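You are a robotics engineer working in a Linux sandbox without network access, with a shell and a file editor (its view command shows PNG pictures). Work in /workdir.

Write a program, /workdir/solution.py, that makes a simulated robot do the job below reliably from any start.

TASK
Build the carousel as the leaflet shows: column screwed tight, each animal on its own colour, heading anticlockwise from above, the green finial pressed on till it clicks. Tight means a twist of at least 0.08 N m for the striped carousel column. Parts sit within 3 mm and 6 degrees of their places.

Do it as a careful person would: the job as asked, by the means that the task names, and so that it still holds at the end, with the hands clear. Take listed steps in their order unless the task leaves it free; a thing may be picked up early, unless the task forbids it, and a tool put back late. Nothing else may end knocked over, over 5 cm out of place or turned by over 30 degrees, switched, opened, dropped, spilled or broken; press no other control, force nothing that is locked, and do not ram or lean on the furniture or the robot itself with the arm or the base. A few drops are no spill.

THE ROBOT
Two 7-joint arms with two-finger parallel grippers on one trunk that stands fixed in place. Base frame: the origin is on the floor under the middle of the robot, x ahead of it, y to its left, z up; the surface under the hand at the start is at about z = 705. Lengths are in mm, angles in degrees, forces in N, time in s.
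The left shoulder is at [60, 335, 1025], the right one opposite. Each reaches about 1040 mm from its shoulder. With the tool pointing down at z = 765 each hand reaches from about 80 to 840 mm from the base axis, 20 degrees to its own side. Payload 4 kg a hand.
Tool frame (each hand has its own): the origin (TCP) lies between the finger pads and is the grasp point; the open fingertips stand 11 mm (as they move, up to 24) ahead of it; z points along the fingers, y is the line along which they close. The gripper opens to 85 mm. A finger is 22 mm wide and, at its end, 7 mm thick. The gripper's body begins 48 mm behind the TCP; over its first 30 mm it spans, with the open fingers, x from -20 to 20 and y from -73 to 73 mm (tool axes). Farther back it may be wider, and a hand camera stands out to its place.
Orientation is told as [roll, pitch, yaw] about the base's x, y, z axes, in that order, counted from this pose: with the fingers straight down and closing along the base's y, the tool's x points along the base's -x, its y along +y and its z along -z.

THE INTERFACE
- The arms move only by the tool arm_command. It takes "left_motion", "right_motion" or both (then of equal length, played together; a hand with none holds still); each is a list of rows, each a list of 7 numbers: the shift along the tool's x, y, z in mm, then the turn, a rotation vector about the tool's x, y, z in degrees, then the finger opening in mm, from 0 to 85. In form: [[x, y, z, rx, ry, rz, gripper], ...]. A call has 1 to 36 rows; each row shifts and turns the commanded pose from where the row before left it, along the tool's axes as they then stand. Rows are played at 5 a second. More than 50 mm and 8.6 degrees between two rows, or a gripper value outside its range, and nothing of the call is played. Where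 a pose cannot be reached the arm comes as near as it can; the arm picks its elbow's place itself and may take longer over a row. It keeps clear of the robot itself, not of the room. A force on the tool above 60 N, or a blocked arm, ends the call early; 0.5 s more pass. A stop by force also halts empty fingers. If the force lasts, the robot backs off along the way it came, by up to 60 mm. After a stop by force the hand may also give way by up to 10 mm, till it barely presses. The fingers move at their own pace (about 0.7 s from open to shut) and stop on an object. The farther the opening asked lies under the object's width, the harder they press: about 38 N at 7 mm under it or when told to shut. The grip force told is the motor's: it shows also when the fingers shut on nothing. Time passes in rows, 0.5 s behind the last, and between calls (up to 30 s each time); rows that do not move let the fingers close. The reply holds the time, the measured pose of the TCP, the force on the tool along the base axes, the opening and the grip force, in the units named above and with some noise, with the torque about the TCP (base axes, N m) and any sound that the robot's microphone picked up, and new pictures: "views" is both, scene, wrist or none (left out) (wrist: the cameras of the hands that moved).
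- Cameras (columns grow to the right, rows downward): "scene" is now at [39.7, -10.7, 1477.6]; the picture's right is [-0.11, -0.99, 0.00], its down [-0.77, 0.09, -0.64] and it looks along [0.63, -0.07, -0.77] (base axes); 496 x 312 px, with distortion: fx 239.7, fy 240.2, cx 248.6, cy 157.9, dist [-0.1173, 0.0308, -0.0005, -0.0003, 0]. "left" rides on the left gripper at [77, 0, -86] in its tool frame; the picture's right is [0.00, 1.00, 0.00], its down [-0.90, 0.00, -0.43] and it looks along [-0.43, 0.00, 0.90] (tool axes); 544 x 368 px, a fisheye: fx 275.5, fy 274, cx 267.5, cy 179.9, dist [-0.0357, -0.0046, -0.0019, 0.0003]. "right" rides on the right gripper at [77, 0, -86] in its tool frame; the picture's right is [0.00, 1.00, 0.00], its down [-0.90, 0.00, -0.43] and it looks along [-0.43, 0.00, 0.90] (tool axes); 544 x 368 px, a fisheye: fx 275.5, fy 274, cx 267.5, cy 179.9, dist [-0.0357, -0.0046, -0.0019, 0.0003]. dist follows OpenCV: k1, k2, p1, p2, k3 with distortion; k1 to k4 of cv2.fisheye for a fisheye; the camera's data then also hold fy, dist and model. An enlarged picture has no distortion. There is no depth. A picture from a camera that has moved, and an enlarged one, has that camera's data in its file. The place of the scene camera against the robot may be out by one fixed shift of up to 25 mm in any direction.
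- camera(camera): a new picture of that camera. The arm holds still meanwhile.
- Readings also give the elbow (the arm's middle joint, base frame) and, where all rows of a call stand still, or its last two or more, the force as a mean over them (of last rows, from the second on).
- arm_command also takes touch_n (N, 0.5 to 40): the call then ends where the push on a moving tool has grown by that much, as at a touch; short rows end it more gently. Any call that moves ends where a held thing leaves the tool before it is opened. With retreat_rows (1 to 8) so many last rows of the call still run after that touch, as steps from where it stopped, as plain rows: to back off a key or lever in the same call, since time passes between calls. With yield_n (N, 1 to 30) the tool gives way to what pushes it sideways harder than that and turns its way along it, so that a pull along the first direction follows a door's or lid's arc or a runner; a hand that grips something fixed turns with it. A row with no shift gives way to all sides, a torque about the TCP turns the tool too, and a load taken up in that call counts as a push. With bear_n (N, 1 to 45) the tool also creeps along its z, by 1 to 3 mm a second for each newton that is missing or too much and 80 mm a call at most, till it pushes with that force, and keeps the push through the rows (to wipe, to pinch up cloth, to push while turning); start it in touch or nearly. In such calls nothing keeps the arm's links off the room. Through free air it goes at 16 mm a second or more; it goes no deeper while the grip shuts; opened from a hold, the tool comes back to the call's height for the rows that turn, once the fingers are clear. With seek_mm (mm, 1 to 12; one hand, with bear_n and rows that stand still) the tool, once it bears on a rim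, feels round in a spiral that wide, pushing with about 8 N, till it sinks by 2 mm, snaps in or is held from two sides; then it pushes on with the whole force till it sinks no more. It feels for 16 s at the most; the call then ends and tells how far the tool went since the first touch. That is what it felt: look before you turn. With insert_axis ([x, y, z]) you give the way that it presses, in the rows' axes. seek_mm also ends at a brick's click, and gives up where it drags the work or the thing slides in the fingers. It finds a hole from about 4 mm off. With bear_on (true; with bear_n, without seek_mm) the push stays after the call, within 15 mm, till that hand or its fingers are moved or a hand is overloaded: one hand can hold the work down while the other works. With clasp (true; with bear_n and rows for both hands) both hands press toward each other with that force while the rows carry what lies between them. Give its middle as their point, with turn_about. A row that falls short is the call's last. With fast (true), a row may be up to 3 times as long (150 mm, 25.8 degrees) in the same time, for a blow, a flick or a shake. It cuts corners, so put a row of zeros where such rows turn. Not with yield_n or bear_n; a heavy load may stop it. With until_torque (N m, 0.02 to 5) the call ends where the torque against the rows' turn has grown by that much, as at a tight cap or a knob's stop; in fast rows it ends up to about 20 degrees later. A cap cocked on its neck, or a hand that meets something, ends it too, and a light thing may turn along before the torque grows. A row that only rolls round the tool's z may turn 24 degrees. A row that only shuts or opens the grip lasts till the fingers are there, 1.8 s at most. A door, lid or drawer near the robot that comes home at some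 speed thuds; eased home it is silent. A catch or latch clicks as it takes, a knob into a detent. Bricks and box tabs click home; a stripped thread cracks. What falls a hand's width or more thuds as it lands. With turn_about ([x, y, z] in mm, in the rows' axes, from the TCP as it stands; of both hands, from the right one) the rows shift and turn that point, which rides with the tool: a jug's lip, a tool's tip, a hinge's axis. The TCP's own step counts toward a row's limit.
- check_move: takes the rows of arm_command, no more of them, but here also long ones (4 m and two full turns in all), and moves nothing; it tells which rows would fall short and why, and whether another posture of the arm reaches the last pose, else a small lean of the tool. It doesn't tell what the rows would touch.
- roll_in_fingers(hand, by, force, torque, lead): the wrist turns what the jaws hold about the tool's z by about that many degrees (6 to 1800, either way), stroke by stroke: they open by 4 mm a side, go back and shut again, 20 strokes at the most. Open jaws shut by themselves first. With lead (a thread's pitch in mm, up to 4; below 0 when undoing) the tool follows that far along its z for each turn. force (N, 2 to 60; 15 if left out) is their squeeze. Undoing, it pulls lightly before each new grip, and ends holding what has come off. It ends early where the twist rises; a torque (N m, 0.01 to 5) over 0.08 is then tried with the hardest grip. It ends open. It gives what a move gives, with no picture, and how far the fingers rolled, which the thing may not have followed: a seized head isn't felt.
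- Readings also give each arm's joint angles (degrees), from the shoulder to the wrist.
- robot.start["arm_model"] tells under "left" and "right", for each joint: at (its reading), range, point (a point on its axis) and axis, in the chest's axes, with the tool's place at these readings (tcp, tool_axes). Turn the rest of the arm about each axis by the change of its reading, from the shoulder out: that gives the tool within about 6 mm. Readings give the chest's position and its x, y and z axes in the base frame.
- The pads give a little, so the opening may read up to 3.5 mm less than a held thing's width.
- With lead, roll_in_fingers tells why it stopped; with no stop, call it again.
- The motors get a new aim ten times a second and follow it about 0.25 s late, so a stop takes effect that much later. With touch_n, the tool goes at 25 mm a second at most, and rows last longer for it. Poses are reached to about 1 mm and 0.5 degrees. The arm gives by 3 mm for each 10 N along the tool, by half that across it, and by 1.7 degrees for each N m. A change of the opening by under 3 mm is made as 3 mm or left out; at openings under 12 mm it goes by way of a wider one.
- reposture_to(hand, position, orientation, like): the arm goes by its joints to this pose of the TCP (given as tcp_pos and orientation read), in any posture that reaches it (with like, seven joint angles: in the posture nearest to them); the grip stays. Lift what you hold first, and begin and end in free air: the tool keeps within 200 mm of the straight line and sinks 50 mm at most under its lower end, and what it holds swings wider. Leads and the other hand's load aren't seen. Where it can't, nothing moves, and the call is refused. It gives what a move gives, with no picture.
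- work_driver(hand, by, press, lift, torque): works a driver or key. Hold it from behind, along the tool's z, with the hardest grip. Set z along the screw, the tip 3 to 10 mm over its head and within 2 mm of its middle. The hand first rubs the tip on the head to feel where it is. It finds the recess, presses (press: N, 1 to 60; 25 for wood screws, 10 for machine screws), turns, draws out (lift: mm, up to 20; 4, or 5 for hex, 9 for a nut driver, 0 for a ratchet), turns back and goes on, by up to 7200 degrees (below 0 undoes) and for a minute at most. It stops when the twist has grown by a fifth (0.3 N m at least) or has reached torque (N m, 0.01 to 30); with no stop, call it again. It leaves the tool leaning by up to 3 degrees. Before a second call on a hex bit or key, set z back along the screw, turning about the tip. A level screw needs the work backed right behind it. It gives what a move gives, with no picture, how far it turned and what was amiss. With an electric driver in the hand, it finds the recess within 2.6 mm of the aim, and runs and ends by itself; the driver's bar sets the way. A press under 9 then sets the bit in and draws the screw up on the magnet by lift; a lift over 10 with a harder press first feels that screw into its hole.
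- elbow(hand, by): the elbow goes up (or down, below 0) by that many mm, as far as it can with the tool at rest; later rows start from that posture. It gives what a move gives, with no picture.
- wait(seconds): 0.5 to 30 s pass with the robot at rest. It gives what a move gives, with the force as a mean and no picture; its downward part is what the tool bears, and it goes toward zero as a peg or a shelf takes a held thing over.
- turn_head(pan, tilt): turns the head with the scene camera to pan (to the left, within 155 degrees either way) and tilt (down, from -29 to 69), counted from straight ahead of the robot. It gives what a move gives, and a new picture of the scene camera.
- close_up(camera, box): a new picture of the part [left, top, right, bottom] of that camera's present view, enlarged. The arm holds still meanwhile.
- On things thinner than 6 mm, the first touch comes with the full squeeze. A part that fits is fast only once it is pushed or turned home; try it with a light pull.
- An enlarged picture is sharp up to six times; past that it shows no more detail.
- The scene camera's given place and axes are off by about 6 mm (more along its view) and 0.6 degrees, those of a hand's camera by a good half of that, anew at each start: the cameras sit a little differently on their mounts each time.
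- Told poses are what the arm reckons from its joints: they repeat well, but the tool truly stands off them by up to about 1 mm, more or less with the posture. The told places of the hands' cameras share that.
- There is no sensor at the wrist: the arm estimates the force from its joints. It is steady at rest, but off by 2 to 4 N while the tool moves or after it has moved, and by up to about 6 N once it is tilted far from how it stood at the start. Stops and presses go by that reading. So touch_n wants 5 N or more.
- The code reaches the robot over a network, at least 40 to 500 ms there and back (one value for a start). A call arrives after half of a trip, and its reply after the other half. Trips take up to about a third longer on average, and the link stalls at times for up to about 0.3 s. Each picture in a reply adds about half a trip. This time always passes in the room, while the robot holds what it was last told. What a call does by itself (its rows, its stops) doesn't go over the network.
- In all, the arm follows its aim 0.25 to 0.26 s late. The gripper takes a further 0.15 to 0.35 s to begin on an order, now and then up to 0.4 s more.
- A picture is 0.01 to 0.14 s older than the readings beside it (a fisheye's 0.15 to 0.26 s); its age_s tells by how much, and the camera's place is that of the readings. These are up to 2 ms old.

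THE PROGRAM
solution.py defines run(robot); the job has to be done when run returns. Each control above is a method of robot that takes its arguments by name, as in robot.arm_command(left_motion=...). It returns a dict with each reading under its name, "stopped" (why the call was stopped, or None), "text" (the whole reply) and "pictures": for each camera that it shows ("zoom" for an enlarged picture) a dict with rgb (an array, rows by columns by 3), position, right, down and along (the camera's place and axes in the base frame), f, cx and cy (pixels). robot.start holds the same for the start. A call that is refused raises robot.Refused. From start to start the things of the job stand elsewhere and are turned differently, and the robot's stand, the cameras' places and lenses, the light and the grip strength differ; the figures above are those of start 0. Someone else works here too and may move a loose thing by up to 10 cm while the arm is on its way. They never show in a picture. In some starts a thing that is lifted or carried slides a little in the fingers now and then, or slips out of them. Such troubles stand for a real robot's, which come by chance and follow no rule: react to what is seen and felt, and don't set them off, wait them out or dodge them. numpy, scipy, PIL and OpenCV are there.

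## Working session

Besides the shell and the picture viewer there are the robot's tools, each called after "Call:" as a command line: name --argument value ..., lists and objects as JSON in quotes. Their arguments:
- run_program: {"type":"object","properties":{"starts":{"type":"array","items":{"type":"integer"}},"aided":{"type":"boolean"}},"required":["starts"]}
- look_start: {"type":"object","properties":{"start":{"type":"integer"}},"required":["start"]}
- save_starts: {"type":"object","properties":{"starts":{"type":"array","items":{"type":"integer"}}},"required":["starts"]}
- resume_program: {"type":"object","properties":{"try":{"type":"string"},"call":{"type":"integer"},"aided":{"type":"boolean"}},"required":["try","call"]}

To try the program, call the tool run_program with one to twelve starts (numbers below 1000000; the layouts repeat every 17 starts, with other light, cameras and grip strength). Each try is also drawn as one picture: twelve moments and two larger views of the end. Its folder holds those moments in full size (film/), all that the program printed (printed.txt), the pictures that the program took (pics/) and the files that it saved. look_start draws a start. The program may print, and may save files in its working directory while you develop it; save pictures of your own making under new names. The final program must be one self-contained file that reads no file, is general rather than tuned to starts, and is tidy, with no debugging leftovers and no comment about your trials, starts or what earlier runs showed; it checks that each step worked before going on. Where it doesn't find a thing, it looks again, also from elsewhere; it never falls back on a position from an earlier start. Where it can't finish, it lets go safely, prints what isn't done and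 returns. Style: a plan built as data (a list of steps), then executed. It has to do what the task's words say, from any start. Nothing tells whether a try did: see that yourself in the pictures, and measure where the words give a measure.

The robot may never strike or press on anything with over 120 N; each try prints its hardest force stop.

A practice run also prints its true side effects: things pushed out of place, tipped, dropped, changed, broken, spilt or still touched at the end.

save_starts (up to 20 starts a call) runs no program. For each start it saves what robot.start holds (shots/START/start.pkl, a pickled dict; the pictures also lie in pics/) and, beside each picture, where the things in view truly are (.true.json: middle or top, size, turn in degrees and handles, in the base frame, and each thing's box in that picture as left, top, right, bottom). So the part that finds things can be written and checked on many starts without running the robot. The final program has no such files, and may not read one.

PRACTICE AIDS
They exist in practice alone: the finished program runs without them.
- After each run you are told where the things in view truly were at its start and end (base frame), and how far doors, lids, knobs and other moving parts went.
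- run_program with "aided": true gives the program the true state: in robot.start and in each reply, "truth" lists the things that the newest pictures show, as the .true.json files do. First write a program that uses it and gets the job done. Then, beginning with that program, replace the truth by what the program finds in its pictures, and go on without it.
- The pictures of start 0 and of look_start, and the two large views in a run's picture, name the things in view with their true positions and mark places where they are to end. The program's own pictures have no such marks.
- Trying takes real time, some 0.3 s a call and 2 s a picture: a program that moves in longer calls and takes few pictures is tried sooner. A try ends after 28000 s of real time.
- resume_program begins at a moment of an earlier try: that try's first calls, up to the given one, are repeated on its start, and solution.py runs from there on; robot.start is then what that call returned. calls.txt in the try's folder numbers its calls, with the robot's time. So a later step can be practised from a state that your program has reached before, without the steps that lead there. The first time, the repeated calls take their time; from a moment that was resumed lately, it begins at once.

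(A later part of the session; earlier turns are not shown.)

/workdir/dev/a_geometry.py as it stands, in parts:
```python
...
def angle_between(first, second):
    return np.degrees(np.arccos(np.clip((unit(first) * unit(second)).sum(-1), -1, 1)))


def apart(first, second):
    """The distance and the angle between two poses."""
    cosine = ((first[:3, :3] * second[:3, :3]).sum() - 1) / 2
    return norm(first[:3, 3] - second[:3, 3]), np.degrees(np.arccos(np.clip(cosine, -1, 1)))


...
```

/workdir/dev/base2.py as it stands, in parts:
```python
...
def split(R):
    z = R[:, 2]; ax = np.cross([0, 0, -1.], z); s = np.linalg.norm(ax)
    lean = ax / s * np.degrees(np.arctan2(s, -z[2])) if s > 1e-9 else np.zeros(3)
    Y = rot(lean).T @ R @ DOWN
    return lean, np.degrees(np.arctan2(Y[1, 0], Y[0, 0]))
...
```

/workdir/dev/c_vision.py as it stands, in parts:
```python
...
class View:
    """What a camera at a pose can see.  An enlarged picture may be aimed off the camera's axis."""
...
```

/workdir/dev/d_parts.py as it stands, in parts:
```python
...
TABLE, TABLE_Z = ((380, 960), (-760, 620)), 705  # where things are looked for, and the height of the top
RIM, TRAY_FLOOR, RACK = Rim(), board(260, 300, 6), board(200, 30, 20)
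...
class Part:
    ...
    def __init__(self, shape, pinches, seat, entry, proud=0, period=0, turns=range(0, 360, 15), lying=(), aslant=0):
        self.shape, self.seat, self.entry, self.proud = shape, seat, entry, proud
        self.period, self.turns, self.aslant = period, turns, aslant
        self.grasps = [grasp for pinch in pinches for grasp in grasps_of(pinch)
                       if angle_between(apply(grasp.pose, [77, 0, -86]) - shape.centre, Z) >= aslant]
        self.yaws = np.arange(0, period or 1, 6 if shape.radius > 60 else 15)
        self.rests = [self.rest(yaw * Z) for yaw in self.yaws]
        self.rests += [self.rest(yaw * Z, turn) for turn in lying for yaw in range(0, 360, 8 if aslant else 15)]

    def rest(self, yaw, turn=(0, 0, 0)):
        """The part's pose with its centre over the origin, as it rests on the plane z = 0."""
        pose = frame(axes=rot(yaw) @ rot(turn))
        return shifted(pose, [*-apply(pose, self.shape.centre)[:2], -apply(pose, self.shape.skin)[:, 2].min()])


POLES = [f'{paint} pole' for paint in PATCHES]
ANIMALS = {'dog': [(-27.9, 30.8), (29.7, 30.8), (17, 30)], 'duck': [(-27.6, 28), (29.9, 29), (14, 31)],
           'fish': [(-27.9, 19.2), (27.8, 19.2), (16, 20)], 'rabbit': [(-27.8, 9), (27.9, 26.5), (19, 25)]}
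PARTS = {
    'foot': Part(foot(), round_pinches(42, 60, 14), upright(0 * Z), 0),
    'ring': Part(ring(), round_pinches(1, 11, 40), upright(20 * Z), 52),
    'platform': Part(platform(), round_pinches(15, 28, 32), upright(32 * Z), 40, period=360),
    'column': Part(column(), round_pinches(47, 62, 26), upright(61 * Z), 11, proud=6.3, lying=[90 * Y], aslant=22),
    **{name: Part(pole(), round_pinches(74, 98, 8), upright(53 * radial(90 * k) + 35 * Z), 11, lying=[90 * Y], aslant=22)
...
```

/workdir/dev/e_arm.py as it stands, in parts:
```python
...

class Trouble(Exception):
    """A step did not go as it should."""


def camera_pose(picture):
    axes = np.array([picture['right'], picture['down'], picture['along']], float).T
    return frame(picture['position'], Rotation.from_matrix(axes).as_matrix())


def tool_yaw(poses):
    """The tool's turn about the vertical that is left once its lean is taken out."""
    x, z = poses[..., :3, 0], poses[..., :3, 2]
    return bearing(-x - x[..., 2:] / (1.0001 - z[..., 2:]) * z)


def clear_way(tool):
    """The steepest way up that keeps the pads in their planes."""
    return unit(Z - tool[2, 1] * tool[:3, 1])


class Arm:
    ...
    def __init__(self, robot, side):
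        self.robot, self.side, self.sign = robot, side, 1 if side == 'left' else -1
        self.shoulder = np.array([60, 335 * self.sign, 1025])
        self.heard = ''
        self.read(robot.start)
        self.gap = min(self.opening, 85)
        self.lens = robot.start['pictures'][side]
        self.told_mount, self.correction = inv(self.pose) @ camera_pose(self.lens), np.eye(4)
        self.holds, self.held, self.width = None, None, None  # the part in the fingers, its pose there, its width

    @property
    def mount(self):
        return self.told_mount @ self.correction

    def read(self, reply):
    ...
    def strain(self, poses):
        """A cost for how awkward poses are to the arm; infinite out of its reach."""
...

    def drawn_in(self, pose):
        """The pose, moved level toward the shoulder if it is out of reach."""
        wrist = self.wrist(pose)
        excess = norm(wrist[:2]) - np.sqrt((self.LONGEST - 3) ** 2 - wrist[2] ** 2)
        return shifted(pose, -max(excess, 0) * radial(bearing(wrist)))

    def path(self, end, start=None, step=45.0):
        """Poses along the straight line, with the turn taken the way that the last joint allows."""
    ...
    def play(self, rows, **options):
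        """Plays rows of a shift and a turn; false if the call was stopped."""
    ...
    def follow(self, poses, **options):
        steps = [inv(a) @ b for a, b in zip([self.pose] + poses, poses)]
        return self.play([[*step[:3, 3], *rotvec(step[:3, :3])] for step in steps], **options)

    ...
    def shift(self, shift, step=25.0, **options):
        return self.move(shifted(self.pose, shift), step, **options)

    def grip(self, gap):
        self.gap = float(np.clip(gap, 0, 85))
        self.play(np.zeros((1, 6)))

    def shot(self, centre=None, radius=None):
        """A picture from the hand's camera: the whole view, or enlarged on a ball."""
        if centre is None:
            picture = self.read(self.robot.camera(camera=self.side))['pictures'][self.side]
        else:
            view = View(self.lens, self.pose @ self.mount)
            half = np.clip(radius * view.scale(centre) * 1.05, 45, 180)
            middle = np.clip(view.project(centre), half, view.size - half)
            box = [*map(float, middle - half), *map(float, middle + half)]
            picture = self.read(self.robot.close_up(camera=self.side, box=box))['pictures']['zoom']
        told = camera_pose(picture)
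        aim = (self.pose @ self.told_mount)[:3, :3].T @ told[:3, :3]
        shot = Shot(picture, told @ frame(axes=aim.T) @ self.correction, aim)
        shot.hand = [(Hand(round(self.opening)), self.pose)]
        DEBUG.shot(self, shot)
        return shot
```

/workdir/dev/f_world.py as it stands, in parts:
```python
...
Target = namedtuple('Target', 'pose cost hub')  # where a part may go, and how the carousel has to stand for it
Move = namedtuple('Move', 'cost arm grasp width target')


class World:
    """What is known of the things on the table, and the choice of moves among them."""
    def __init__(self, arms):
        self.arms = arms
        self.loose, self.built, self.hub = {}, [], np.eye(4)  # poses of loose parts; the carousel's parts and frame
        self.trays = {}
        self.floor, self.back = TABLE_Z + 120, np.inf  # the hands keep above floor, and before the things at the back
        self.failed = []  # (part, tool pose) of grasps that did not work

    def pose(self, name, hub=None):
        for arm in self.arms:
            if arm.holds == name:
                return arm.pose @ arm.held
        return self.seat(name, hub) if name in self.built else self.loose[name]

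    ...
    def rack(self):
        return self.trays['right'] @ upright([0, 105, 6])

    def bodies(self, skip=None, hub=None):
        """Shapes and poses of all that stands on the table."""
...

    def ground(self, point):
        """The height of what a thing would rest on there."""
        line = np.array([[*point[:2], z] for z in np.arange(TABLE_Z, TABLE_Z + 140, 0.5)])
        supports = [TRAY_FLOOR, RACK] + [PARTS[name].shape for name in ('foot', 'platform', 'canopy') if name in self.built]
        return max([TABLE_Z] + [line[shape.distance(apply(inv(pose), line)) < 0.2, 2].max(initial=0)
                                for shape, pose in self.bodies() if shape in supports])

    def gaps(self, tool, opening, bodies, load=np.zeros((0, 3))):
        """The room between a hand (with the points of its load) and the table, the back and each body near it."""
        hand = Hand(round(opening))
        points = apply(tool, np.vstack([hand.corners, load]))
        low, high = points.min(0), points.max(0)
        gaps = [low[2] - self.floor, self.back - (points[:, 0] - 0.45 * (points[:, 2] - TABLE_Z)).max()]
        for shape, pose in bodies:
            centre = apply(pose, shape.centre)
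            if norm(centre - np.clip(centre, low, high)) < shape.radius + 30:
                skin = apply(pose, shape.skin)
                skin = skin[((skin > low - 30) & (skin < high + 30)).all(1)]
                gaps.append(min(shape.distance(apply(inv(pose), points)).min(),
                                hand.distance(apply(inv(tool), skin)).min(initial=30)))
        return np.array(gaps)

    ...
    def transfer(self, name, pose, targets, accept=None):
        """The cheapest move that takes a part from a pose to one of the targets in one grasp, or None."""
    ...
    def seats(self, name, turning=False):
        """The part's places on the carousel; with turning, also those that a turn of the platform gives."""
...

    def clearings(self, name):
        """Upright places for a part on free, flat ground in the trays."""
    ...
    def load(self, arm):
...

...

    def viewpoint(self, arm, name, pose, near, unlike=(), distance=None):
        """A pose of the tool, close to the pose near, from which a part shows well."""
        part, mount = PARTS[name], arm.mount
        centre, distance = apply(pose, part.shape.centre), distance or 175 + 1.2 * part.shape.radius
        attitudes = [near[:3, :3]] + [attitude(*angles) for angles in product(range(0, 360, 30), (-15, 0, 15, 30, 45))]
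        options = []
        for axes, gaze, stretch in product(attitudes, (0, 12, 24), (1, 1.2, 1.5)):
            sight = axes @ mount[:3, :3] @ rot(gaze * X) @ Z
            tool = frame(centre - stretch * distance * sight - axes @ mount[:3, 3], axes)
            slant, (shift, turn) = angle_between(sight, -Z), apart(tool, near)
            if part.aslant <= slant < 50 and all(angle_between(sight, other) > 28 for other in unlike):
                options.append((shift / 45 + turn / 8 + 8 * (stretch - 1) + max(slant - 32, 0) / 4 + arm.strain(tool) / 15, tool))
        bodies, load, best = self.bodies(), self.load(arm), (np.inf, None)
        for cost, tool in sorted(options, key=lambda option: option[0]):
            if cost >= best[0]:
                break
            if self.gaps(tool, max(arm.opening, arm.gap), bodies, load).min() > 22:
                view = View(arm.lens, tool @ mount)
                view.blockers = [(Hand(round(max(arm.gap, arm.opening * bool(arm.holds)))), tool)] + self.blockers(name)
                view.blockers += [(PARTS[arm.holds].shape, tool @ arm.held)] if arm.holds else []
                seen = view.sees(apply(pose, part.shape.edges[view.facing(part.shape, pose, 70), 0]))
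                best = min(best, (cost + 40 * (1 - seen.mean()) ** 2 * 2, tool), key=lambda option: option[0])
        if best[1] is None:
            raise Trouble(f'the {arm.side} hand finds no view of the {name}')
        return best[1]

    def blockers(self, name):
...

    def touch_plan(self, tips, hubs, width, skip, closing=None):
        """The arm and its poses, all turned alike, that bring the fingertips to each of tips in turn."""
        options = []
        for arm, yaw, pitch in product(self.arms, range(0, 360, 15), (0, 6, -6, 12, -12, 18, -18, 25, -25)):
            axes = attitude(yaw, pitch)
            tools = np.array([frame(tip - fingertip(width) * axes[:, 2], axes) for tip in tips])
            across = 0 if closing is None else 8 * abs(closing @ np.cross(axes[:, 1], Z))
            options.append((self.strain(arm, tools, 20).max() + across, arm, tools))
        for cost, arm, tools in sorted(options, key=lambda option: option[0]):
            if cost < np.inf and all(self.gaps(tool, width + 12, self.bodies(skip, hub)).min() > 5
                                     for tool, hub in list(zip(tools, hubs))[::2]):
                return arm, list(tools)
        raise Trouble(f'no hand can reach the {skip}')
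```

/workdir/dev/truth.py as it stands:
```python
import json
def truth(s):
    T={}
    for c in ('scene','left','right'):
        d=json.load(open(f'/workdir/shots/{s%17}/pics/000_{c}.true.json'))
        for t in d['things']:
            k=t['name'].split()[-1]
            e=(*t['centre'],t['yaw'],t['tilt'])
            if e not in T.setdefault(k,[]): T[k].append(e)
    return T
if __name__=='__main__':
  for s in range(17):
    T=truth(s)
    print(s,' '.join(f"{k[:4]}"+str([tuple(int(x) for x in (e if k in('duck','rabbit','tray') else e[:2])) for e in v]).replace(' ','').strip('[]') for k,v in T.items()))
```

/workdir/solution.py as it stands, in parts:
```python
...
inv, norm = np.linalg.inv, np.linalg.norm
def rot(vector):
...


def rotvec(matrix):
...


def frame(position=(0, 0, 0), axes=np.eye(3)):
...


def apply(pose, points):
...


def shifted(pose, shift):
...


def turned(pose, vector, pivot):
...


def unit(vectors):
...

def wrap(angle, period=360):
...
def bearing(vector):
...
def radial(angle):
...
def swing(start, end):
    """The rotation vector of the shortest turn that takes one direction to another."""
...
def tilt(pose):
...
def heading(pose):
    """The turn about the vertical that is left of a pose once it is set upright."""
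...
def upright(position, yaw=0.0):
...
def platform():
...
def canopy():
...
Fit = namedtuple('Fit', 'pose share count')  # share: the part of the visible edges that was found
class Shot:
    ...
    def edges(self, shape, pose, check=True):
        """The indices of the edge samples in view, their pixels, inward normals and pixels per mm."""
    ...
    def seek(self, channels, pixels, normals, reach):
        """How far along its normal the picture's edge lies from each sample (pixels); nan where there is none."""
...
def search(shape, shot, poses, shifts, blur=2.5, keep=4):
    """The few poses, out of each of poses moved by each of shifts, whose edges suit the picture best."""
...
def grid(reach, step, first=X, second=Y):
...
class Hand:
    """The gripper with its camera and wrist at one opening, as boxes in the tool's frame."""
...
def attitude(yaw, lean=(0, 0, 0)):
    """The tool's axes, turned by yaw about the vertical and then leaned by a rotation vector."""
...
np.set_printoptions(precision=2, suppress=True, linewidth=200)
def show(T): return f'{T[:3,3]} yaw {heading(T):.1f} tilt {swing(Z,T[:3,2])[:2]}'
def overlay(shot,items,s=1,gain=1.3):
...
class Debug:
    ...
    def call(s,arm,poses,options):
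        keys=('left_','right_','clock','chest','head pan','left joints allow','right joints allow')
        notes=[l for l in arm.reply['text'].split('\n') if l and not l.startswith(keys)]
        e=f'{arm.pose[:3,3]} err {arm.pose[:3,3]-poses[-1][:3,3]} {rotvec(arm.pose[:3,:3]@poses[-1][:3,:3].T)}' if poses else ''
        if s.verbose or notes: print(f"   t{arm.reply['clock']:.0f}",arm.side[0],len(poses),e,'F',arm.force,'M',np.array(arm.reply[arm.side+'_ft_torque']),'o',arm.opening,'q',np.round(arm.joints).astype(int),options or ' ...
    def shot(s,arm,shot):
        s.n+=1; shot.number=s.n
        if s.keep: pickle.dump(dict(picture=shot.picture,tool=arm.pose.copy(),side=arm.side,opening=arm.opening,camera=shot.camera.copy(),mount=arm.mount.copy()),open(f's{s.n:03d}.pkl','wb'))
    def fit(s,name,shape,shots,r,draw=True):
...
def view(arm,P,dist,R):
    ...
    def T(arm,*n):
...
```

View /workdir/start0/pics/000_scene.png

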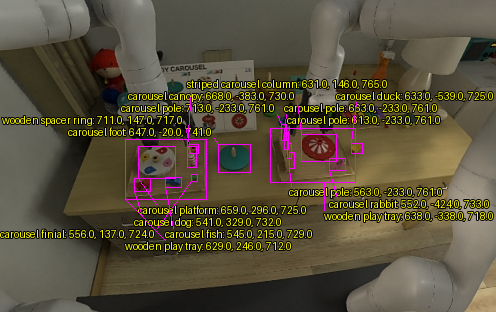

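```bash
cd /workdir; for r in 009 010; do echo == $r; head -c 7000 runs/${r}_start9/printed.txt | cut -c1-230 | tail -n 42; done; ls runs/010_start9 | head -30
```

```text
== 009
       {'foot': ([634.0, -55.0, 741.0], 174.0), 'platform': ([634.0, -55.0, 751.0], -107.0), 'column': ([634.0, -55.0, 823.0], 128.0)} REL -46.0
   t157 l 0  F [ 0.1 -0.6  0. ] M [ 0.22 -0.01 -0.2 ] o 40.4 q [ 37  65  13  37 -12  79 160]  
   t158 l 1 [630.6 -57.  828.8] err [-1.1 -2.1 -3.9] [-0.1   0.02 -0.  ] F [1.3 0.2 1.7] M [ 0.02  0.08 -0.25] o 40.4 q [ 38  65  13  37 -12  78 160]  
   t164 l 1 [631.5 -56.1 831.6] err [0. 0. 0.] [0. 0. 0.] F [ 2.1 -0.6  4.7] M [ 0.18  0.15 -0.13] o 40.4 q [  49   73   66   37  -61   91 -146]  
   t165 l 0  F [2.8 0.1 4.7] M [ 0.23 -0.1  -0.15] o 26.0 q [  49   73   66   37  -61   90 -146]  
   t174 l 1 [632.8 -57.  828.8] err [0. 0. 0.] [0. 0. 0.] F [ 2.4 -1.9  5.5] M [ 0.13  0.12 -0.16] o 25.6 q [ 37  65  12  37 -11  79 160] {'bear_n': 5} 
       {'foot': ([632.0, -56.0, 741.0], 174.0), 'platform': ([632.0, -57.0, 751.0], -108.0), 'column': ([631.0, -57.0, 823.0], 44.0)} REL -130.0
   t176 l 0  F [-0.5  0.1  0.3] M [ 0.09  0.   -0.15] o 40.4 q [ 37  65  12  37 -11  79 159]  
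   t176 l 1 [631.9 -56.7 828.6] err [-0.9  0.3 -0.2] [ 0.39 -0.07 -0.8 ] F [1.5 0.4 3.3] M [ 0.08  0.05 -0.12] o 40.4 q [ 37  65  12  37 -10  79 160]  
   t183 l 1 [631.3 -57.  829.5] err [0. 0. 0.] [0. 0. 0.] F [-0.7  1.1  5.2] M [ 0.08  0.   -0.11] o 40.4 q [  50   73   66   38  -60   90 -145]  
   t184 l 0  F [ 0.9 -0.6  5.5] M [ 0.26  0.05 -0.08] o 25.6 q [  50   72   66   39  -60   89 -145]  
   t188 l 1 [631.4 -56.9 829.4] err [0. 0. 0.] [0. 0. 0.] F [0.7 0.5 4.8] M [ 0.05  0.19 -0.23] o 25.6 q [ 46  68  46  38 -42  84 -19] {'bear_n': 5} 
       {'foot': ([632.0, -56.0, 741.0], 173.0), 'platform': ([632.0, -57.0, 751.0], -109.0), 'column': ([632.0, -57.0, 823.0], -126.0)} REL 61.0
   t189 l 1 [632.1 -55.9 828.8] err [0. 0. 0.] [0. 0. 0.] F [-2.6  4.2 18.4] M [ 0.19  0.45 -0.06] o 25.6 q [ 46  68  45  38 -42  84 -12] {'bear_n': 30} 
       {'foot': ([633.0, -56.0, 741.0], 173.0), 'platform': ([633.0, -56.0, 751.0], -109.0), 'column': ([633.0, -56.0, 823.0], -134.0)} REL 53.0
   t190 l 1 [632.3 -55.9 828.7] err [0. 0. 0.] [0. 0. 0.] F [-6.4  6.3 29.8] M [ 0.2   0.54 -0.2 ] o 25.6 q [ 45  68  44  37 -40  84  -4] {'bear_n': 30} 
       {'foot': ([633.0, -56.0, 741.0], 173.0), 'platform': ([633.0, -56.0, 751.0], -109.0), 'column': ([633.0, -56.0, 823.0], -142.0)} REL 45.0
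   t191 l 1 [632.4 -55.9 828.6] err [0. 0. 0.] [0. 0. 0.] F [-8.2  6.1 28.8] M [ 0.24  0.26 -0.06] o 25.6 q [ 45  68  42  37 -39  83   4] {'bear_n': 30} 
       {'foot': ([633.0, -56.0, 741.0], 173.0), 'platform': ([633.0, -56.0, 751.0], -109.0), 'column': ([633.0, -56.0, 823.0], -150.0)} REL 37.0
   t192 l 1 [632.5 -55.9 828.6] err [0. 0. 0.] [0. 0. 0.] F [-4.9  6.2 29.9] M [ 0.12  0.65 -0.09] o 25.6 q [ 44  68  41  37 -38  83  11] {'bear_n': 30} 
       {'foot': ([633.0, -56.0, 741.0], 173.0), 'platform': ([633.0, -56.0, 751.0], -109.0), 'column': ([633.0, -56.0, 823.0], -158.0)} REL 29.0
   t194 l 1 [632.6 -55.9 828.6] err [0. 0. 0.] [0. 0. 0.] F [-5.7  6.5 29.2] M [ 0.14  0.54 -0.07] o 25.6 q [ 44  68  39  37 -36  83  19] {'bear_n': 30} 
       {'foot': ([633.0, -56.0, 741.0], 173.0), 'platform': ([633.0, -57.0, 751.0], -109.0), 'column': ([633.0, -56.0, 823.0], -166.0)} REL 21.0
   t195 l 1 [632.7 -55.9 828.7] err [0. 0. 0.] [0. 0. 0.] F [-5.8  5.4 29.5] M [0.26 0.55 0.02] o 25.6 q [ 44  67  38  37 -35  82  26] {'bear_n': 30} 
       {'foot': ([633.0, -56.0, 741.0], 173.0), 'platform': ([633.0, -57.0, 751.0], -109.0), 'column': ([633.0, -56.0, 823.0], -174.0)} REL 13.0
   t196 l 1 [632.8 -55.9 828.7] err [0. 0. 0.] [0. 0. 0.] F [-5.3  7.  30.1] M [ 0.13  0.66 -0.15] o 25.6 q [ 43  67  36  37 -34  82  34] {'bear_n': 30} 
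       {'foot': ([633.0, -56.0, 741.0], 173.0), 'platform': ([633.0, -57.0, 751.0], -109.0), 'column': ([633.0, -56.0, 823.0], 178.0)} REL 5.0
   t197 l 1 [632.9 -56.  828.7] err [0. 0. 0.] [0. 0. 0.] F [-4.3  5.7 30.3] M [ 0.3   0.68 -0.05] o 25.6 q [ 43  67  35  37 -32  82  41] {'bear_n': 30} 
       {'foot': ([633.0, -56.0, 741.0], 173.0), 'platform': ([633.0, -57.0, 751.0], -109.0), 'column': ([633.0, -57.0, 823.0], 170.0)} REL -3.0
   t198 l 1 [633.  -56.  828.6] err [0. 0. 0.] [0. 0. 0.] F [-4.   5.8 29.3] M [ 0.26  0.8  -0.09] o 25.6 q [ 43  67  33  37 -31  82  49] {'bear_n': 30} 
       {'foot': ([633.0, -56.0, 741.0], 173.0), 'platform': ([633.0, -57.0, 751.0], -109.0), 'column': ([633.0, -57.0, 823.0], 162.0)} REL -11.0
   t199 l 1 [633.2 -56.1 828.6] err [0. 0. 0.] [0. 0. 0.] F [-5.   6.8 30.4] M [ 0.15  0.73 -0.27] o 25.6 q [ 42  67  32  37 -30  81  57] {'bear_n': 30} 
       {'foot': ([633.0, -57.0, 741.0], 173.0), 'platform': ([633.0, -57.0, 751.0], -109.0), 'column': ([633.0, -57.0, 823.0], 154.0)} REL -19.0
   t200 l 1 [633.2 -56.2 828.7] err [0. 0. 0.] [0. 0. 0.] F [-6.1  6.9 28.5] M [ 0.16  0.68 -0.18] o 25.6 q [ 42  67  30  36 -28  81  64] {'bear_n': 30} 
       {'foot': ([633.0, -57.0, 741.0], 173.0), 'platform': ([633.0, -57.0, 751.0], -109.0), 'column': ([633.0, -57.0, 823.0], 146.0)} REL -27.0
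   t202 l 1 [633.3 -56.3 828.6] err [0. 0. 0.] [0. 0. 0.] F [-4.2  6.9 30.8] M [ 0.08  0.77 -0.18] o 25.6 q [ 41  66  29  36 -27  81  72] {'bear_n': 30} 
       {'foot': ([633.0, -57.0, 741.0], 173.0), 'platform': ([633.0, -57.0, 751.0], -109.0), 'column': ([633.0, -57.0, 823.0], 138.0)} REL -35.0
   t203 l 1 [633.4 -56.4 828.6] err [0. 0. 0.] [0. 0. 0.] F [-4.3  6.1 28.9] M [ 0.13  0.63 -0.09] o 25.6 q [ 41  66  27  36 -25  81  79] {'bear_n': 30} 
       {'foot': ([633.0, -57.0, 741.0], 173.0), 'platform': ([633.0, -57.0, 751.0], -109.0), 'column': ([633.0, -57.0, 823.0], 130.0)} REL -43.0
   t204 l 1 [633.5 -56.5 828.6] err [0. 0. 0.] [0. 0. 0.] F [-4.7  5.7 29.3] M [ 0.21  0.62 -0.16] o 25.6 q [ 41  66  26  36 -24  81  87] {'bear_n': 30} 
       {'foot': ([633.0, -57.0, 741.0], 173.0), 'platform': ([633.0, -57.0, 751.0], -109.0), 'column': ([633.0, -57.0, 823.0], 122.0)} REL -51.0
   t205 l 1 [633.6 -56.5 828.5] err [0. 0. 0.] [0. 0. 0.] F [-3.3  4.4 31.2] M [ 0.14  0.65 -0.24] o 25.6 q [ 40  66  24  36 -22  80  94] {'bear
== 010
   t148 l 0  F [1.  0.7 0.3] M [ 0.04  0.14 -0.23] o 26.0 q [  49   72   67   37  -61   91 -145]  
   t163 l 1 [631.9 -56.4 836.7] err [0. 0. 0.] [0. 0. 0.] F [-3.7  2.2 14.1] M [ 0.25  0.08 -0.09] o 25.6 q [ 37  65  13  36 -12  79 160] {'bear_n': 15, 'until_torque': 0.35} 
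       {'foot': ([633.0, -56.0, 741.0], 178.0), 'platform': ([633.0, -57.0, 751.0], -104.0), 'column': ([633.0, -56.0, 823.0], 133.0)} REL -45.0
   t164 l 1 [631.9 -56.5 836.6] err [ 0.  -0.1 -4.1] [ 0.12  0.08 -0.6 ] F [-2.2  0.2  9.3] M [ 0.15 -0.02 -0.07] o 25.6 q [ 37  65  13  36 -12  80 161]  
   t165 l 0  F [-0.8 -0.4 -0.2] M [ 0.14 -0.07 -0.09] o 38.4 q [ 37  65  13  36 -12  80 161]  
   t166 l 1 [631.1 -55.  832. ] err [-0.3  0.9 -7.9] [-0. -0.  0.] F [ 0.6 -0.5 -0.4] M [ 0.14  0.14 -0.2 ] o 38.4 q [ 37  65  13  38 -12  78 161]  
   t172 l 1 [631.1 -55.2 831.2] err [0. 0. 0.] [0. 0. 0.] F [-0.2 -0.5 -0.4] M [ 0.17 -0.24 -0.18] o 38.4 q [  50   72   66   38  -60   90 -145]  
   t173 l 1 [631.3 -55.8 840.3] err [-0.1  0.1  0.4] [ 0.08  0.06 -0.1 ] F [ 0.2  0.  -1.4] M [ 0.07  0.   -0.16] o 38.4 q [  49   72   66   37  -60   91 -146]  
   t174 l 0  F [-0.1 -0.1  1.9] M [ 0.16  0.   -0.11] o 26.0 q [  49   72   66   37  -60   91 -146]  
   t183 l 1 [631.3 -56.2 838.4] err [0. 0. 0.] [0. 0. 0.] F [-3.2  1.6 14.7] M [ 0.4   0.05 -0.07] o 26.0 q [ 37  64  12  37 -10  79 160] {'bear_n': 15, 'until_torque': 0.35} 
       {'foot': ([633.0, -57.0, 741.0], 178.0), 'platform': ([633.0, -57.0, 751.0], -104.0), 'column': ([633.0, -57.0, 821.0], 175.0)} REL -3.0
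   t184 l 1 [631.6 -56.3 838.4] err [ 0.3 -0.1 -4. ] [0.13 0.18 0.  ] F [-3.2  1.1  8.8] M [ 0.19 -0.08 -0.07] o 26.0 q [ 37  64  11  36 -10  79 160]  
   t186 l 0  F [-0.4 -0.9 -0.7] M [ 0.25 -0.1  -0.08] o 38.4 q [ 37  64  11  37 -10  79 160]  
   t187 l 1 [631.5 -55.3 832.7] err [ 0.1  0.6 -7.2] [0.5  0.52 0.  ] F [-0.1  0.1  0.4] M [ 0.07 -0.06 -0.2 ] o 38.4 q [ 37  65  11  36 -10  80 160]  
   t193 l 1 [631.  -55.9 832.8] err [0. 0. 0.] [0. 0. 0.] F [ 1.1 -0.9 -0.5] M [ 0.2   0.17 -0.07] o 38.4 q [  49   71   62   38  -56   89 -146]  
   t194 l 1 [631.1 -54.8 839.3] err [-0.3  1.1 -0.6] [-0.06  0.08 -0.2 ] F [-0.7 -0.1 -0.9] M [ 0.15 -0.18 -0.09] o 38.4 q [  48   71   61   37  -56   89 -146]  
   t195 l 0  F [ 0.1 -0.9 -1.3] M [ 0.26 -0.11 -0.11] o 26.0 q [  48   71   61   37  -56   90 -146]  
   t204 l 1 [631.9 -57.2 834.6] err [0. 0. 0.] [0. 0. 0.] F [-1.6 -0.9 -1.4] M [ 0.08 -0.04 -0.29] o 26.0 q [ 36  65   8  36  -8  79 145] {'bear_n': 15, 'until_torque': 0.35} ['stopped in row 20 (left hand): the torque grew by the
       {'foot': ([633.0, -57.0, 741.0], 179.0), 'platform': ([632.0, -58.0, 751.0], -103.0), 'column': ([633.0, -57.0, 821.0], -108.0)} REL 73.0
   t206 l 1 [632.9 -56.3 839.4] err [1.  0.9 0.8] [ 0.11 -0.19  0.2 ] F [ 0.4 -0.8 -0.5] M [ 0.04  0.03 -0.21] o 26.0 q [ 36  65   8  36  -7  80 145]  
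   t208 l 0  F [ 0.8 -0.8  0. ] M [ 0.03  0.08 -0.17] o 38.4 q [ 36  65   8  36  -7  80 145]  
   t208 l 1 [631.3 -55.8 840.6] err [-0.1  0.1  0.7] [-0.09 -0.11 -0.  ] F [-0.1  0.1 -1. ] M [-0.09  0.04 -0.25] o 38.4 q [ 36  64   8  37  -7  79 145]  
   t211 l 1 [631.  -55.5 839.3] err [0. 0. 0.] [0. 0. 0.] F [ 0.5 -0.7 -0.4] M [ 0.24  0.07 -0.17] o 38.4 q [ 44  67  40  37 -36  83  55]  
   t212 l 1 [632.  -55.9 840.8] err [0.6 0.  0.9] [ 0.02 -0.1  -0.1 ] F [ 0.2 -0.7 -0.5] M [ 0.21 -0.01 -0.22] o 38.4 q [ 44  67  39  37 -36  84  55]  
   t213 l 0  F [ 2.1 -0.6 -0.5] M [ 0.26 -0.18 -0.23] o 25.6 q [ 44  67  40  37 -36  84  55]  
   t214 l 1 [633.5 -57.5 839.9] err [0. 0. 0.] [0. 0. 0.] F [ 0.9  1.  13. ] M [ 0.17 -0.03 -0.03] o 25.6 q [ 44  66  38  37 -35  83  59] {'bear_n': 40} 
       {'foot': ([634.0, -58.0, 741.0], 176.0), 'platform': ([634.0, -58.0, 751.0], -105.0), 'column': ([634.0, -58.0, 820.0], -113.0)} REL 71.0
   t215 l 1 [633.5 -58.2 834.8] err [0. 0. 0.] [0. 0. 0.] F [-3.4  2.  22.1] M [ 0.12 -0.19  0.08] o 25.6 q [ 44  66  38  38 -35  81  64] {'bear_n': 40} 
       {'foot': ([634.0, -58.0, 741.0], 176.0), 'platform': ([634.0, -58.0, 751.0], -105.0), 'column': ([634.0, -59.0, 820.0], -115.0)} REL 69.0
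   t216 l 1 [633.8 -58.9 826.6] err [0. 0. 0.] [0. 0. 0.] F [-0.9  0.6 25. ] M [0.38 0.37 0.  ] o 26.0 q [ 44  67  36  39 -34  80  69] {'bear_n': 40} 
       {'foot': ([634.0, -58.0, 741.0], 176.0), 'platform': ([634.0, -58.0, 751.0], -105.0), 'column': ([634.0, -58.0, 820.0], -115.0)} REL 69.0
   t218 l 1 [633.9 -59.2 826.1] err [0. 0. 0.] [0. 0. 0.] F [-5.7  3.3 35. ] M [0.17 0.44 0.44] o 26.0 q [ 44  67  35  39 -33  80  73] {'bear_n': 40} 
       {'foot': ([634.0, -58.0, 741.0], 176.0), 'platform': ([634.0, -59.0, 751.0], -106.0), 'column': ([634.0, -59.0, 820.0], -115.0)} REL 69.0
   t219 l 1 [634.1 -59.8 826.1] err [0. 0. 0.] [0. 0. 0.] F [-7.6  5.  39.1] M [-0.27  0.52  0.47] o 25.6 q [ 43  67  34  38 -33  80  78] {'bear_n': 40} 
       {'foot': ([634.0, -58.0, 741.0], 175.0), 'platform': ([635.0, -59.0, 751.0], -106.0), 'column': ([634.0, -59.0, 820.0], -116.0)} REL 69.0
   t220 l 1 [634.7 -59.5 826.1] err [0. 0. 0.] [0. 0. 0.] F [-6.8  5.4 40.1] M [-0.15  0.52  0.59] o 25.6 q [ 43  67  33  38 -32  80  82] {'bear_n': 40} 
       {'foot': ([635.0, -58.0, 741.0], 174.0), 'platform': ([635.0, -58.0, 751.0], -107.0), 'column': ([635.0, -58.0, 820.0], -117.0)} REL 69.0
   t221 l 1 [635.6 -59.2 825.9] err [0. 0. 0.] [0. 0. 0.] F [-4.6  4.8 39.9] M [-0.11  0.59  0.7 ] o 25.6 q [ 42  67  32  38 -31  80  87] {'bear_n': 40} 
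       {'foot': ([636.0, -58.0, 741.0], 173.0), 'platform': ([636.0, -58.0, 751.0], -108.0), 'column': ([636.0, -58.0, 820.0], -118.0)} REL 69.0
   t222 l 1 [635.7 -59.1 825.9] err [0. 0. 0.] [0. 0. 0.] F [-2.7  3.1 39.2] M [0.21 0.67 0.77] o 26.0 q [ 42  67  32  37 -30  80  92] {'bear_n': 40} 
       {'foot': ([636.0, -58.0, 741.0], 172.0), 'platform': ([636.0, -58.0, 751.0], -109.0), 'column': ([636.0, -58.0, 820.0], -119.0)} REL 69.0
   t223 l 1 [635.8 -58.8
calls.txt
film
film.png
pics
printed.txt
solution.py
```

```bash
cd /workdir; head -n 62 runs/011_start9/printed.txt | cut -c1-250 | tail -n 40; sed -n 1,40p runs/012_start9/calls.txt | cut -c1-160 | head -5
```

```text
   t202 l 1 [630.8 -55.5 839.5] err [-0.6  0.4 -0.4] [-0.  0. -0.] F [-0.4 -0.1 -0.5] M [ 0.12 -0.03 -0.13] o 38.0 q [ 37  64  11  37 -11  80 142]  
   t204 l 1 [630.8 -55.9 839.2] err [0. 0. 0.] [0. 0. 0.] F [-0.7 -0.5  0.3] M [ 0.09 -0.16 -0.06] o 38.0 q [ 45  67  42  38 -39  84  31]  
   t206 l 0  F [-0.9 -0.5  0.3] M [ 0.12 -0.15 -0.02] o 25.6 q [ 45  67  42  38 -39  84  31]  
   t207 l 1 [630.8 -55.9 839.1] err [0. 0. 0.] [0. 0. 0.] F [-2.7  1.2  6.7] M [0.08 0.03 0.03] o 25.6 q [ 45  67  42  38 -39  83  32] {'bear_n': 22} 
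   t208 l 0  F [-6.4  3.9 20. ] M [ 0.12  0.14 -0.23] o 25.6 q [ 45  67  42  39 -39  83  33] {'bear_n': 22} 
   t211 l 1 [632.6 -58.2 829.9] err [0. 0. 0.] [0. 0. 0.] F [-1.6  0.4 19. ] M [0.18 0.3  0.06] o 25.6 q [ 44  66  36  39 -34  80  61] {'bear_n': 22} 
   t212 l 0  F [-2.7  1.2 21.8] M [0.2  0.34 0.02] o 25.6 q [ 44  66  36  39 -34  80  61] {'bear_n': 22} 
   t214 l 0  F [ 0.5 -0.5  0.5] M [ 0.16  0.09 -0.19] o 38.0 q [ 44  66  36  39 -34  80  61]  
      TRUTH [('foot', [633.0, -58.0, 741.0], 176.0, 0), ('column', [633.0, -58.0, 820.0], -115.0, 0)]
   t215 l 1 [631.6 -57.2 826.8] err [ -1.    1.  -15.2] [ 0.37  0.25 -0.6 ] F [ 1.6 -2.5  3.3] M [ 0.3   0.21 -0.18] o 38.0 q [ 44  67  36  39 -34  81  61]  
   t215 l 1 [631.1 -55.1 837.5] err [-0.3  0.8 -2.4] [0.07 0.21 0.1 ] F [-0.4 -1.  -1.5] M [ 0.2 -0.1 -0.1] o 38.4 q [ 43  66  36  38 -33  82  61]  
   t217 l 0  F [ 1.2 -1.2 -0.6] M [ 0.21 -0.09 -0.05] o 25.6 q [ 43  66  36  38 -33  82  61]  
   t219 l 1 [630.6 -54.9 836.9] err [0. 0. 0.] [0. 0. 0.] F [-0.9  1.2 -0.5] M [ 0.07  0.13 -0.15] o 25.6 q [ 44  66  38  38 -35  82  41]  
      TRUTH [('foot', [633.0, -58.0, 741.0], -164.0, 0), ('column', [633.0, -58.0, 820.0], -95.0, 0)]
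   t223 l 1 [634.4 -57.5 826.2] err [0. 0. 0.] [0. 0. 0.] F [-2.   0.4 20.2] M [0.25 0.15 0.49] o 25.6 q [ 41  66  28  38 -27  79  88] {'bear_n': 22} 
   t225 l 0  F [ 0.6 -0.6 -0.1] M [ 0.23 -0.02 -0.12] o 38.0 q [ 41  66  28  38 -27  79  88]  
      TRUTH [('foot', [634.0, -59.0, 741.0], -168.0, 0), ('column', [634.0, -59.0, 820.0], -99.0, 0)]
   t227 l 3 [598.  -38.3 921.5] err [ -2.    1.7 -18.5] [ 0.54 -0.   -1.  ] F [-0.4  0.2 -0.8] M [ 0.07  0.08 -0.07] o 38.0 q [ 43  54  28  45 -23  84  89]  
   t231 l 12 [419.6 419.  982.6] err [-0.4 -1.   2.6] [ 0.24  0.21 -0.1 ] F [ 0.4 -0.5 -1.2] M [ 0.24  0.06 -0.08] o 38.0 q [ 33  18  61 106 -17  66  64]  
 FIT canopy [1, 2, 3, 4] [ 664.89 -394.66  711.1 ] yaw -34.7 tilt [ 0.09 -0.05] 0.93 2756
mount [0.58 1.39 9.51] [-0.25  0.28 -0.26]
 FIT platform [5, 6] [629.57 -57.03 735.75] yaw -44.7 tilt [ 0.03 -0.14] 0.99 1313
   t258 r 11 [ 559.9 -199.3  950.7] err [-0.1  0.7  0.7] [-0.25  0.26 -0.2 ] F [-0.9  0.7 -0.3] M [-0.03 -0.01  0.17] o 85.2 q [24 33 16 80 -9 69  2]  
   t260 r 4 [ 529.8 -244.1  889.9] err [-0.49 -0.19 -0.35] [ 0.  -0.   0.3] F [-0.7 -0.3 -0.1] M [ 0.06  0.02 -0.07] o 85.2 q [ 30  22  21 121 -11  14  -2]  
   t263 r 11 [ 559.9 -240.1  893.6] err [0.15 0.03 0.07] [-0.08  0.11  0.02] F [-1.4 -0.6  0. ] M [ 0.09 -0.06  0.01] o 85.2 q [ -5  35 -14  90  -2  53  74]  
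 FIT pole [7, 8] [ 559.29 -247.23  711.25] yaw 0.0 tilt [-1.63  0.19] 0.91 163
   t266 r 10 [ 559.7 -245.4  938.5] err [ 0.08 -0.93  0.29] [ 0.13 -0.39 -0.5 ] F [-0.7 -1.1 -0.8] M [0.27 0.   0.04] o 27.9 q [19 32 13 84 -6 65 -5]  
   t268 r 3 [ 559.3 -244.6  847.2] err [-0.32 -0.13 -1.01] [0.13 0.31 0.2 ] F [-0.6  0.2 -0.1] M [ 0.   -0.04  0.06] o 27.9 q [18 39 12 90 -7 53 -4]  
 FIT pole [9] [ 556.86 -244.67  708.61] yaw -0.0 tilt [-0.06  0.9 ] 0.81 221
   t270 r 4 [ 559.7 -243.9  809.3] err [0.08 0.57 1.09] [ 0.13 -0.09  0.2 ] F [-1.   0.7 -0.2] M [ 0.   -0.06  0.06] o 27.9 q [17 42 11 92 -8 47 -3] {'touch_n': 8} 
   t271 r 0  F [-0.8  1.7 -0.6] M [0.26 0.07 0.08] o 8.1 q [17 42 11 92 -8 47 -4]  
grip force 43.1
   t274 r 6 [ 559.4 -243.4  939.7] err [-0.3  0.5  0.3] [-0.2 -0.1  0. ] F [-1.  -0.6 -0.7] M [ 0.05 -0.14 -0.04] o 8.1 q [18 32 12 83 -5 66 -6]  
 FIT pole_held [10] [ 559.05 -246.36  839.3 ] yaw 0.0 tilt [-1.73 -0.97] 0.92 142
  in hand change [-0.11 -0.79  2.23] [ 0.1   1.06 -0.02]
   t275 r 5 [668.3 -93.4 926. ] err [ 0.76  0.5  -1.03] [-0.1   0.28 -0.  ] F [-1.9  0.4 -0.2] M [-0.11 -0.22  0.02] o 8.1 q [ 27  54  17  43 -14  85 -45]  
   t277 r 2 [667.5 -94.5 857.3] err [-0.04 -0.6   0.27] [-0.04 -0.21  0.1 ] F [-1.1 -0.2  0. ] M [ 0.08 -0.15 -0.02] o 8.1 q [ 28  57  18  52 -16  74 -43]  
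 FIT pole_held [11] [667.53 -93.84 757.85] yaw -29.9 tilt [ 0.05 -0.29] 0.97 142
  in hand change [-0.58 -1.    1.25] [0.12 0.03 0.01]
   t278 r 3 [668.1 -92.9 836.6] err [0.56 1.   4.57] [ 0.09 -0.17  0.1 ] F [-2.8 -1.1  6.5] M [ 0.21 -0.06 -0.11] o 8.1 q [ 28  58  18  52 -16  71 -43] {'touch_n': 7} 
1 5.0 s arm_command
2 7.5 s arm_command
3 7.7 s close_up
4 10.1 s arm_command
5 10.2 s close_up
```

```bash
cd /workdir/dev; cat > g_job.py <<'EOF'
# -------------------------------------------------------------------------------------------- looking

def good(found):
    return found.share > 0.6 and found.count >= 40


def best_of(fits):
    return max(fits, key=lambda found: found.share * found.count, default=Fit(None, 0, 0))


class Surveyor:
    """Moves the hands about, and keeps the world up to date from their cameras."""

    STATIONS = [(580, 290, 180), (620, 420, 150), (620, 150, 210), (680, 290, 240), (560, 290, 110)]  # x, |y|, yaw

    def __init__(self, robot):
        self.arms = [Arm(robot, side) for side in ('left', 'right')]
        self.world = World(self.arms)

    def travel(self, arm, goal):
        for _ in range(2):
            route = self.world.route(arm, goal)
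            if not arm.follow(route + route[-1:] * 2):
                raise Trouble(f'the {arm.side} hand was stopped on its way')
            if max(apart(arm.pose, goal)) < 4:
                return
        raise Trouble(f'the {arm.side} hand did not get there')

    def park(self, arm):
        if apart(arm.pose, arm.rest)[0] > 30:
            self.travel(arm, arm.rest)

    def go(self, arm, goal):
        """Brings a hand to a pose, with the other one out of its way."""
        for other in self.arms:
            if other is not arm:
                self.park(other)
        self.travel(arm, goal)

    def overview(self, arm, station):
        x, y, yaw = station
        arm.gap = 85
        self.go(arm, arm.aimed([x, arm.sign * y, TABLE_Z], attitude(arm.sign * yaw, 22), 430))
        return arm.shot()

    def picture(self, arm, name, pose, margin=10):
        """A picture enlarged on a part, which knows what may hide the part."""
        shape = PARTS[name].shape
        shot = arm.shot(apply(pose, shape.centre), shape.radius + margin)
        shot.blockers += self.world.blockers(name)
        if arm.holds not in (None, name):
            shot.blockers.append((PARTS[arm.holds].shape, arm.pose @ arm.held))
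        return shot

    def refine(self, name, shots, guess):
        """Fits a loose part; it is taken to rest flat unless a tilt suits the pictures much better."""
        shape = PARTS[name].shape
        flat = fit(shape, shots, self.world.rested(name, guess), [4, 4, 0.4, *[1.5 if name in POLES else 0.3] * 2, 6], 4)
        free = fit(shape, shots, guess, [4, 4, 4, 8, 8, 8], 4)
        DEBUG.fit(name, shots, flat, 'flat', free)
        return free if free.count > 1.15 * flat.count else flat

    def guesses(self, name, shot, point, reach, step):
        """The ways in which a part may rest near a point, with their scores; the best come first."""
        base = [*point[:2], self.world.ground(point, name)]
        return search(PARTS[name].shape, shot, [shifted(rest, base) for rest in PARTS[name].rests], grid(reach, step))

    def recognise(self, name, shot, point, reach):
        return best_of(self.refine(name, [shot], pose) for _, pose in self.guesses(name, shot, point, reach, 2.5)[:3])

    def spot(self, arm, name, wide):
        """Looks for a part in a wide picture, and makes sure of it in an enlarged one."""
        shape = PARTS[name].shape
        wide.blockers = wide.blockers[:1] + self.world.blockers(name)
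        spots = wide.spots(shape.paint, TABLE_Z + 6 + shape.centre[2], np.clip(2 * shape.radius, 24, 130), 5)
        ranked = [guess for point in spots for guess in self.guesses(name, wide, point, 0.4 * shape.radius + 6, 3)[:1]]
        DEBUG.spots(name, wide, spots, ranked)
        for _, pose in sorted(ranked, key=lambda guess: -guess[0])[:3]:
            if not self.world.taken(name, pose):
                found = self.recognise(name, self.picture(arm, name, pose, 15), apply(pose, shape.centre), 8)
                if good(found) and not self.world.taken(name, found.pose):
                    self.world.loose[name] = found.pose
                    return True
        return False

    def find(self, names, arms):
        """Looks over the table, from one station after another, till all the parts are found."""
        for station, arm in product(self.STATIONS, arms):
            wide = self.overview(arm, station)
            names = [name for name in names if not self.spot(arm, name, wide)]
            if not names:
                return
        raise Trouble('not found: ' + ', '.join(names))

    def find_tray(self, arm, wide):
        poses = [upright([640, arm.sign * 290, TABLE_Z], yaw) for yaw in range(-24, 25, 4)]
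        guesses = search(RIM, wide, poses, grid(170, 5), blur=5)[:3]
        found = best_of(fit(RIM, [wide], pose, [9, 9, 0.3, 0.1, 0.1, 4], 9) for _, pose in guesses)
        DEBUG.fit('tray', [wide], found)
        if found.share > 0.45:
            self.world.trays[arm.side] = upright([*found.pose[:2, 3], TABLE_Z], heading(found.pose))
        return found.share > 0.45

    def calibrate(self, arm, name):
        """Finds how the camera sits on the hand, from views of one part from all round."""
        shape, pose = PARTS[name].shape, self.world.loose[name]
        centre, shots = apply(pose, shape.centre), []
        for yaw, distance in ((250, 280), (180, 400), (180, 270), (100, 280), (25, 280)):
            tools = [arm.aimed(centre, attitude(arm.sign * yaw, pitch), distance) for pitch in (10, 0, 25, -10, -25)]
            tools = [tool for tool in tools if arm.strain(tool) < np.inf and self.world.gaps(tool, 85, []).min() > 10]
            if tools:
                self.go(arm, tools[0])
                shots.append(self.picture(arm, name, pose, 22))
        correction = arm.correction.copy()
        for _ in range(2):
            pose = fit(shape, shots, pose, [10, 10, 0.3, 0.2, 0.2, 5], 10, mount=correction).pose
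        fits = [fit(shape, [shot], pose, [0.1] * 6, 1) for shot in shots]
        DEBUG.calibrated(arm, name, shots, pose, correction, fits)
        if len(fits) < 3 or not all(map(good, fits)):
            raise Trouble(f'the views of the {name} do not agree')
        arm.correction, self.world.loose[name] = correction, pose

    def measure(self, arm, name, near):
        """Takes a close look at a loose part, and a second one from elsewhere if it does not rest flat."""
        world, shots = self.world, []
        for _ in range(2):
            pose = world.loose[name]
            centre = apply(pose, PARTS[name].shape.centre)
            self.go(arm, world.viewpoint(arm, name, pose, near, shots))
            shots.append(self.picture(arm, name, pose, 25))
            found = self.refine(name, shots, pose)
            if not good(found):
                found = self.recognise(name, shots[-1], centre, 20)
            if not good(found):
                del world.loose[name]
                raise Trouble(f'the {name} is not where it was')
            world.loose[name] = found.pose
            if max(apart(found.pose, world.rested(name, found.pose))) < (3.5 if name in POLES else 1.5):
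                return

    def seated(self, arm, name, reach=3, rise=1.0):
        """Fits a part near its seat on the carousel; a pole may lean in its hole."""
        part, seat = PARTS[name], self.world.seat(name)
        shot = self.picture(arm, name, seat, reach + 8)
        if name in POLES:
            turns, shifts, spread = [0 * Z, *3 * radial(np.arange(0, 360, 45))], grid(0, 1), [0.5, 0.5, 0.3, 2, 2, 1]
        else:
            turns, shifts, spread = np.outer(part.yaws, Z), grid(reach, 3), [3, 3, rise, 0.7, 0.7, 6]
        guesses = search(part.shape, shot, [seat @ frame(axes=rot(turn)) for turn in turns], shifts, blur=2)[:2]
        found = best_of(fit(part.shape, [shot], pose, spread, about=pose) for _, pose in guesses)
        DEBUG.fit(name, [shot], found, 'seated')
        return found

    def sight(self, arm, near=None, name=None):
        """Measures where the carousel stands and how it is turned: from here, or with a good view of a part."""
        world, spoilt = self.world, []
        mark = next(mark for mark in ('canopy', 'platform', 'foot') if mark in world.built)
        for _ in range(4):
            if near is not None:
                self.go(arm, world.viewpoint(arm, name or mark, world.seat(name or mark), near, spoilt))
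            found = self.seated(arm, mark, 9)
            if good(found):
                return world.set_hub(mark, found.pose)
            found, near = self.seated(arm, mark, 120), arm.pose
            if found.share > 0.4:
                world.set_hub(mark, found.pose)
            spoilt = [View(arm.lens, arm.pose @ arm.mount)]
        raise Trouble(f'the {mark} is not where it was')

    def lean(self, arm, name, near):
        """How far the top of a pole stands off its place."""
        self.sight(arm, near, name)
        for _ in range(3):
            found = self.seated(arm, name)
            if good(found):
                return (apply(found.pose, 100 * Z) - apply(self.world.seat(name), 100 * Z)) * [1, 1, 0]
            spoilt = [View(arm.lens, arm.pose @ arm.mount)]
            self.go(arm, self.world.viewpoint(arm, name, self.world.seat(name), arm.pose, spoilt))
        raise Trouble(f'the {name} does not show')

    def gauge(self, arm):
        """Measures how the held part sits in the fingers; if it slides, that is mostly downward."""
        name, pose, up = arm.holds, arm.pose @ arm.held, clear_way(arm.pose)
        shape, closing = PARTS[name].shape, arm.pose[:3, 1]
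        pads = frame(apply(arm.pose, 15 * Z), np.stack([np.cross(closing, up), closing, up], 1))
        shot = self.picture(arm, name, pose, 20)
        found = fit(shape, [shot], pose, [0.7, 0.6, 2, 1, 2, 1.5], about=pads)
        if found.share < 0.85:
            poses = [turned(pose, by * closing, pads[:3, 3]) for by in range(-30, 31, 3)]
            guesses = search(shape, shot, poses, np.outer(np.arange(-20, 8, 1.5), up), blur=2)[:3]
            slid = best_of(fit(shape, [shot], guess, [3, 0.6, 3, 2, 4, 4], about=pads) for _, guess in guesses)
            found = slid if slid.count > 1.15 * found.count else found
        DEBUG.held(arm, shot, found)
        if good(found):
            arm.held = inv(arm.pose) @ found.pose


# -------------------------------------------------------------------------------------------- building

class Builder(Surveyor):
    """The steps of the job."""

    def survey(self, names):
        """For each hand: finds its tray, calibrates its camera on the part named, and finds the other parts."""
        world = self.world
        for arm, name in zip(self.arms, names):
            if arm.correction is UNCORRECTED:
                world.loose.pop(name, None)
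                if not any(self.find_tray(arm, self.overview(arm, station)) for station in self.STATIONS):
                    raise Trouble(f'the {arm.side} tray is not found')
                self.find([name], [arm])
                self.calibrate(arm, name)
                wide = self.overview(arm, self.STATIONS[0])
                self.find_tray(arm, wide)
                if arm.side == 'right':
                    world.loose.update({pole: world.rack() @ upright((50 * k - 75) * X) for k, pole in enumerate(POLES)})
                for other in world.missing():
                    self.spot(arm, other, wide)
        if world.missing():
            self.find(world.missing(), self.arms[::-1])
        world.set_hub('foot', world.loose.pop('foot'))
        world.built.append('foot')

    def take(self, name, move):
        """Lifts a part that has just been measured."""
        world, arm, shape = self.world, move.arm, PARTS[name].shape
        pose = world.loose[name]
        tool = pose @ move.grasp
        rise = world.headroom(tool, move.width + 13, apply(pose, shape.skin)) * clear_way(tool)
        arm.gap = min(move.width + 13, 85)
        self.go(arm, shifted(tool, rise))
        shot = self.picture(arm, name, pose)
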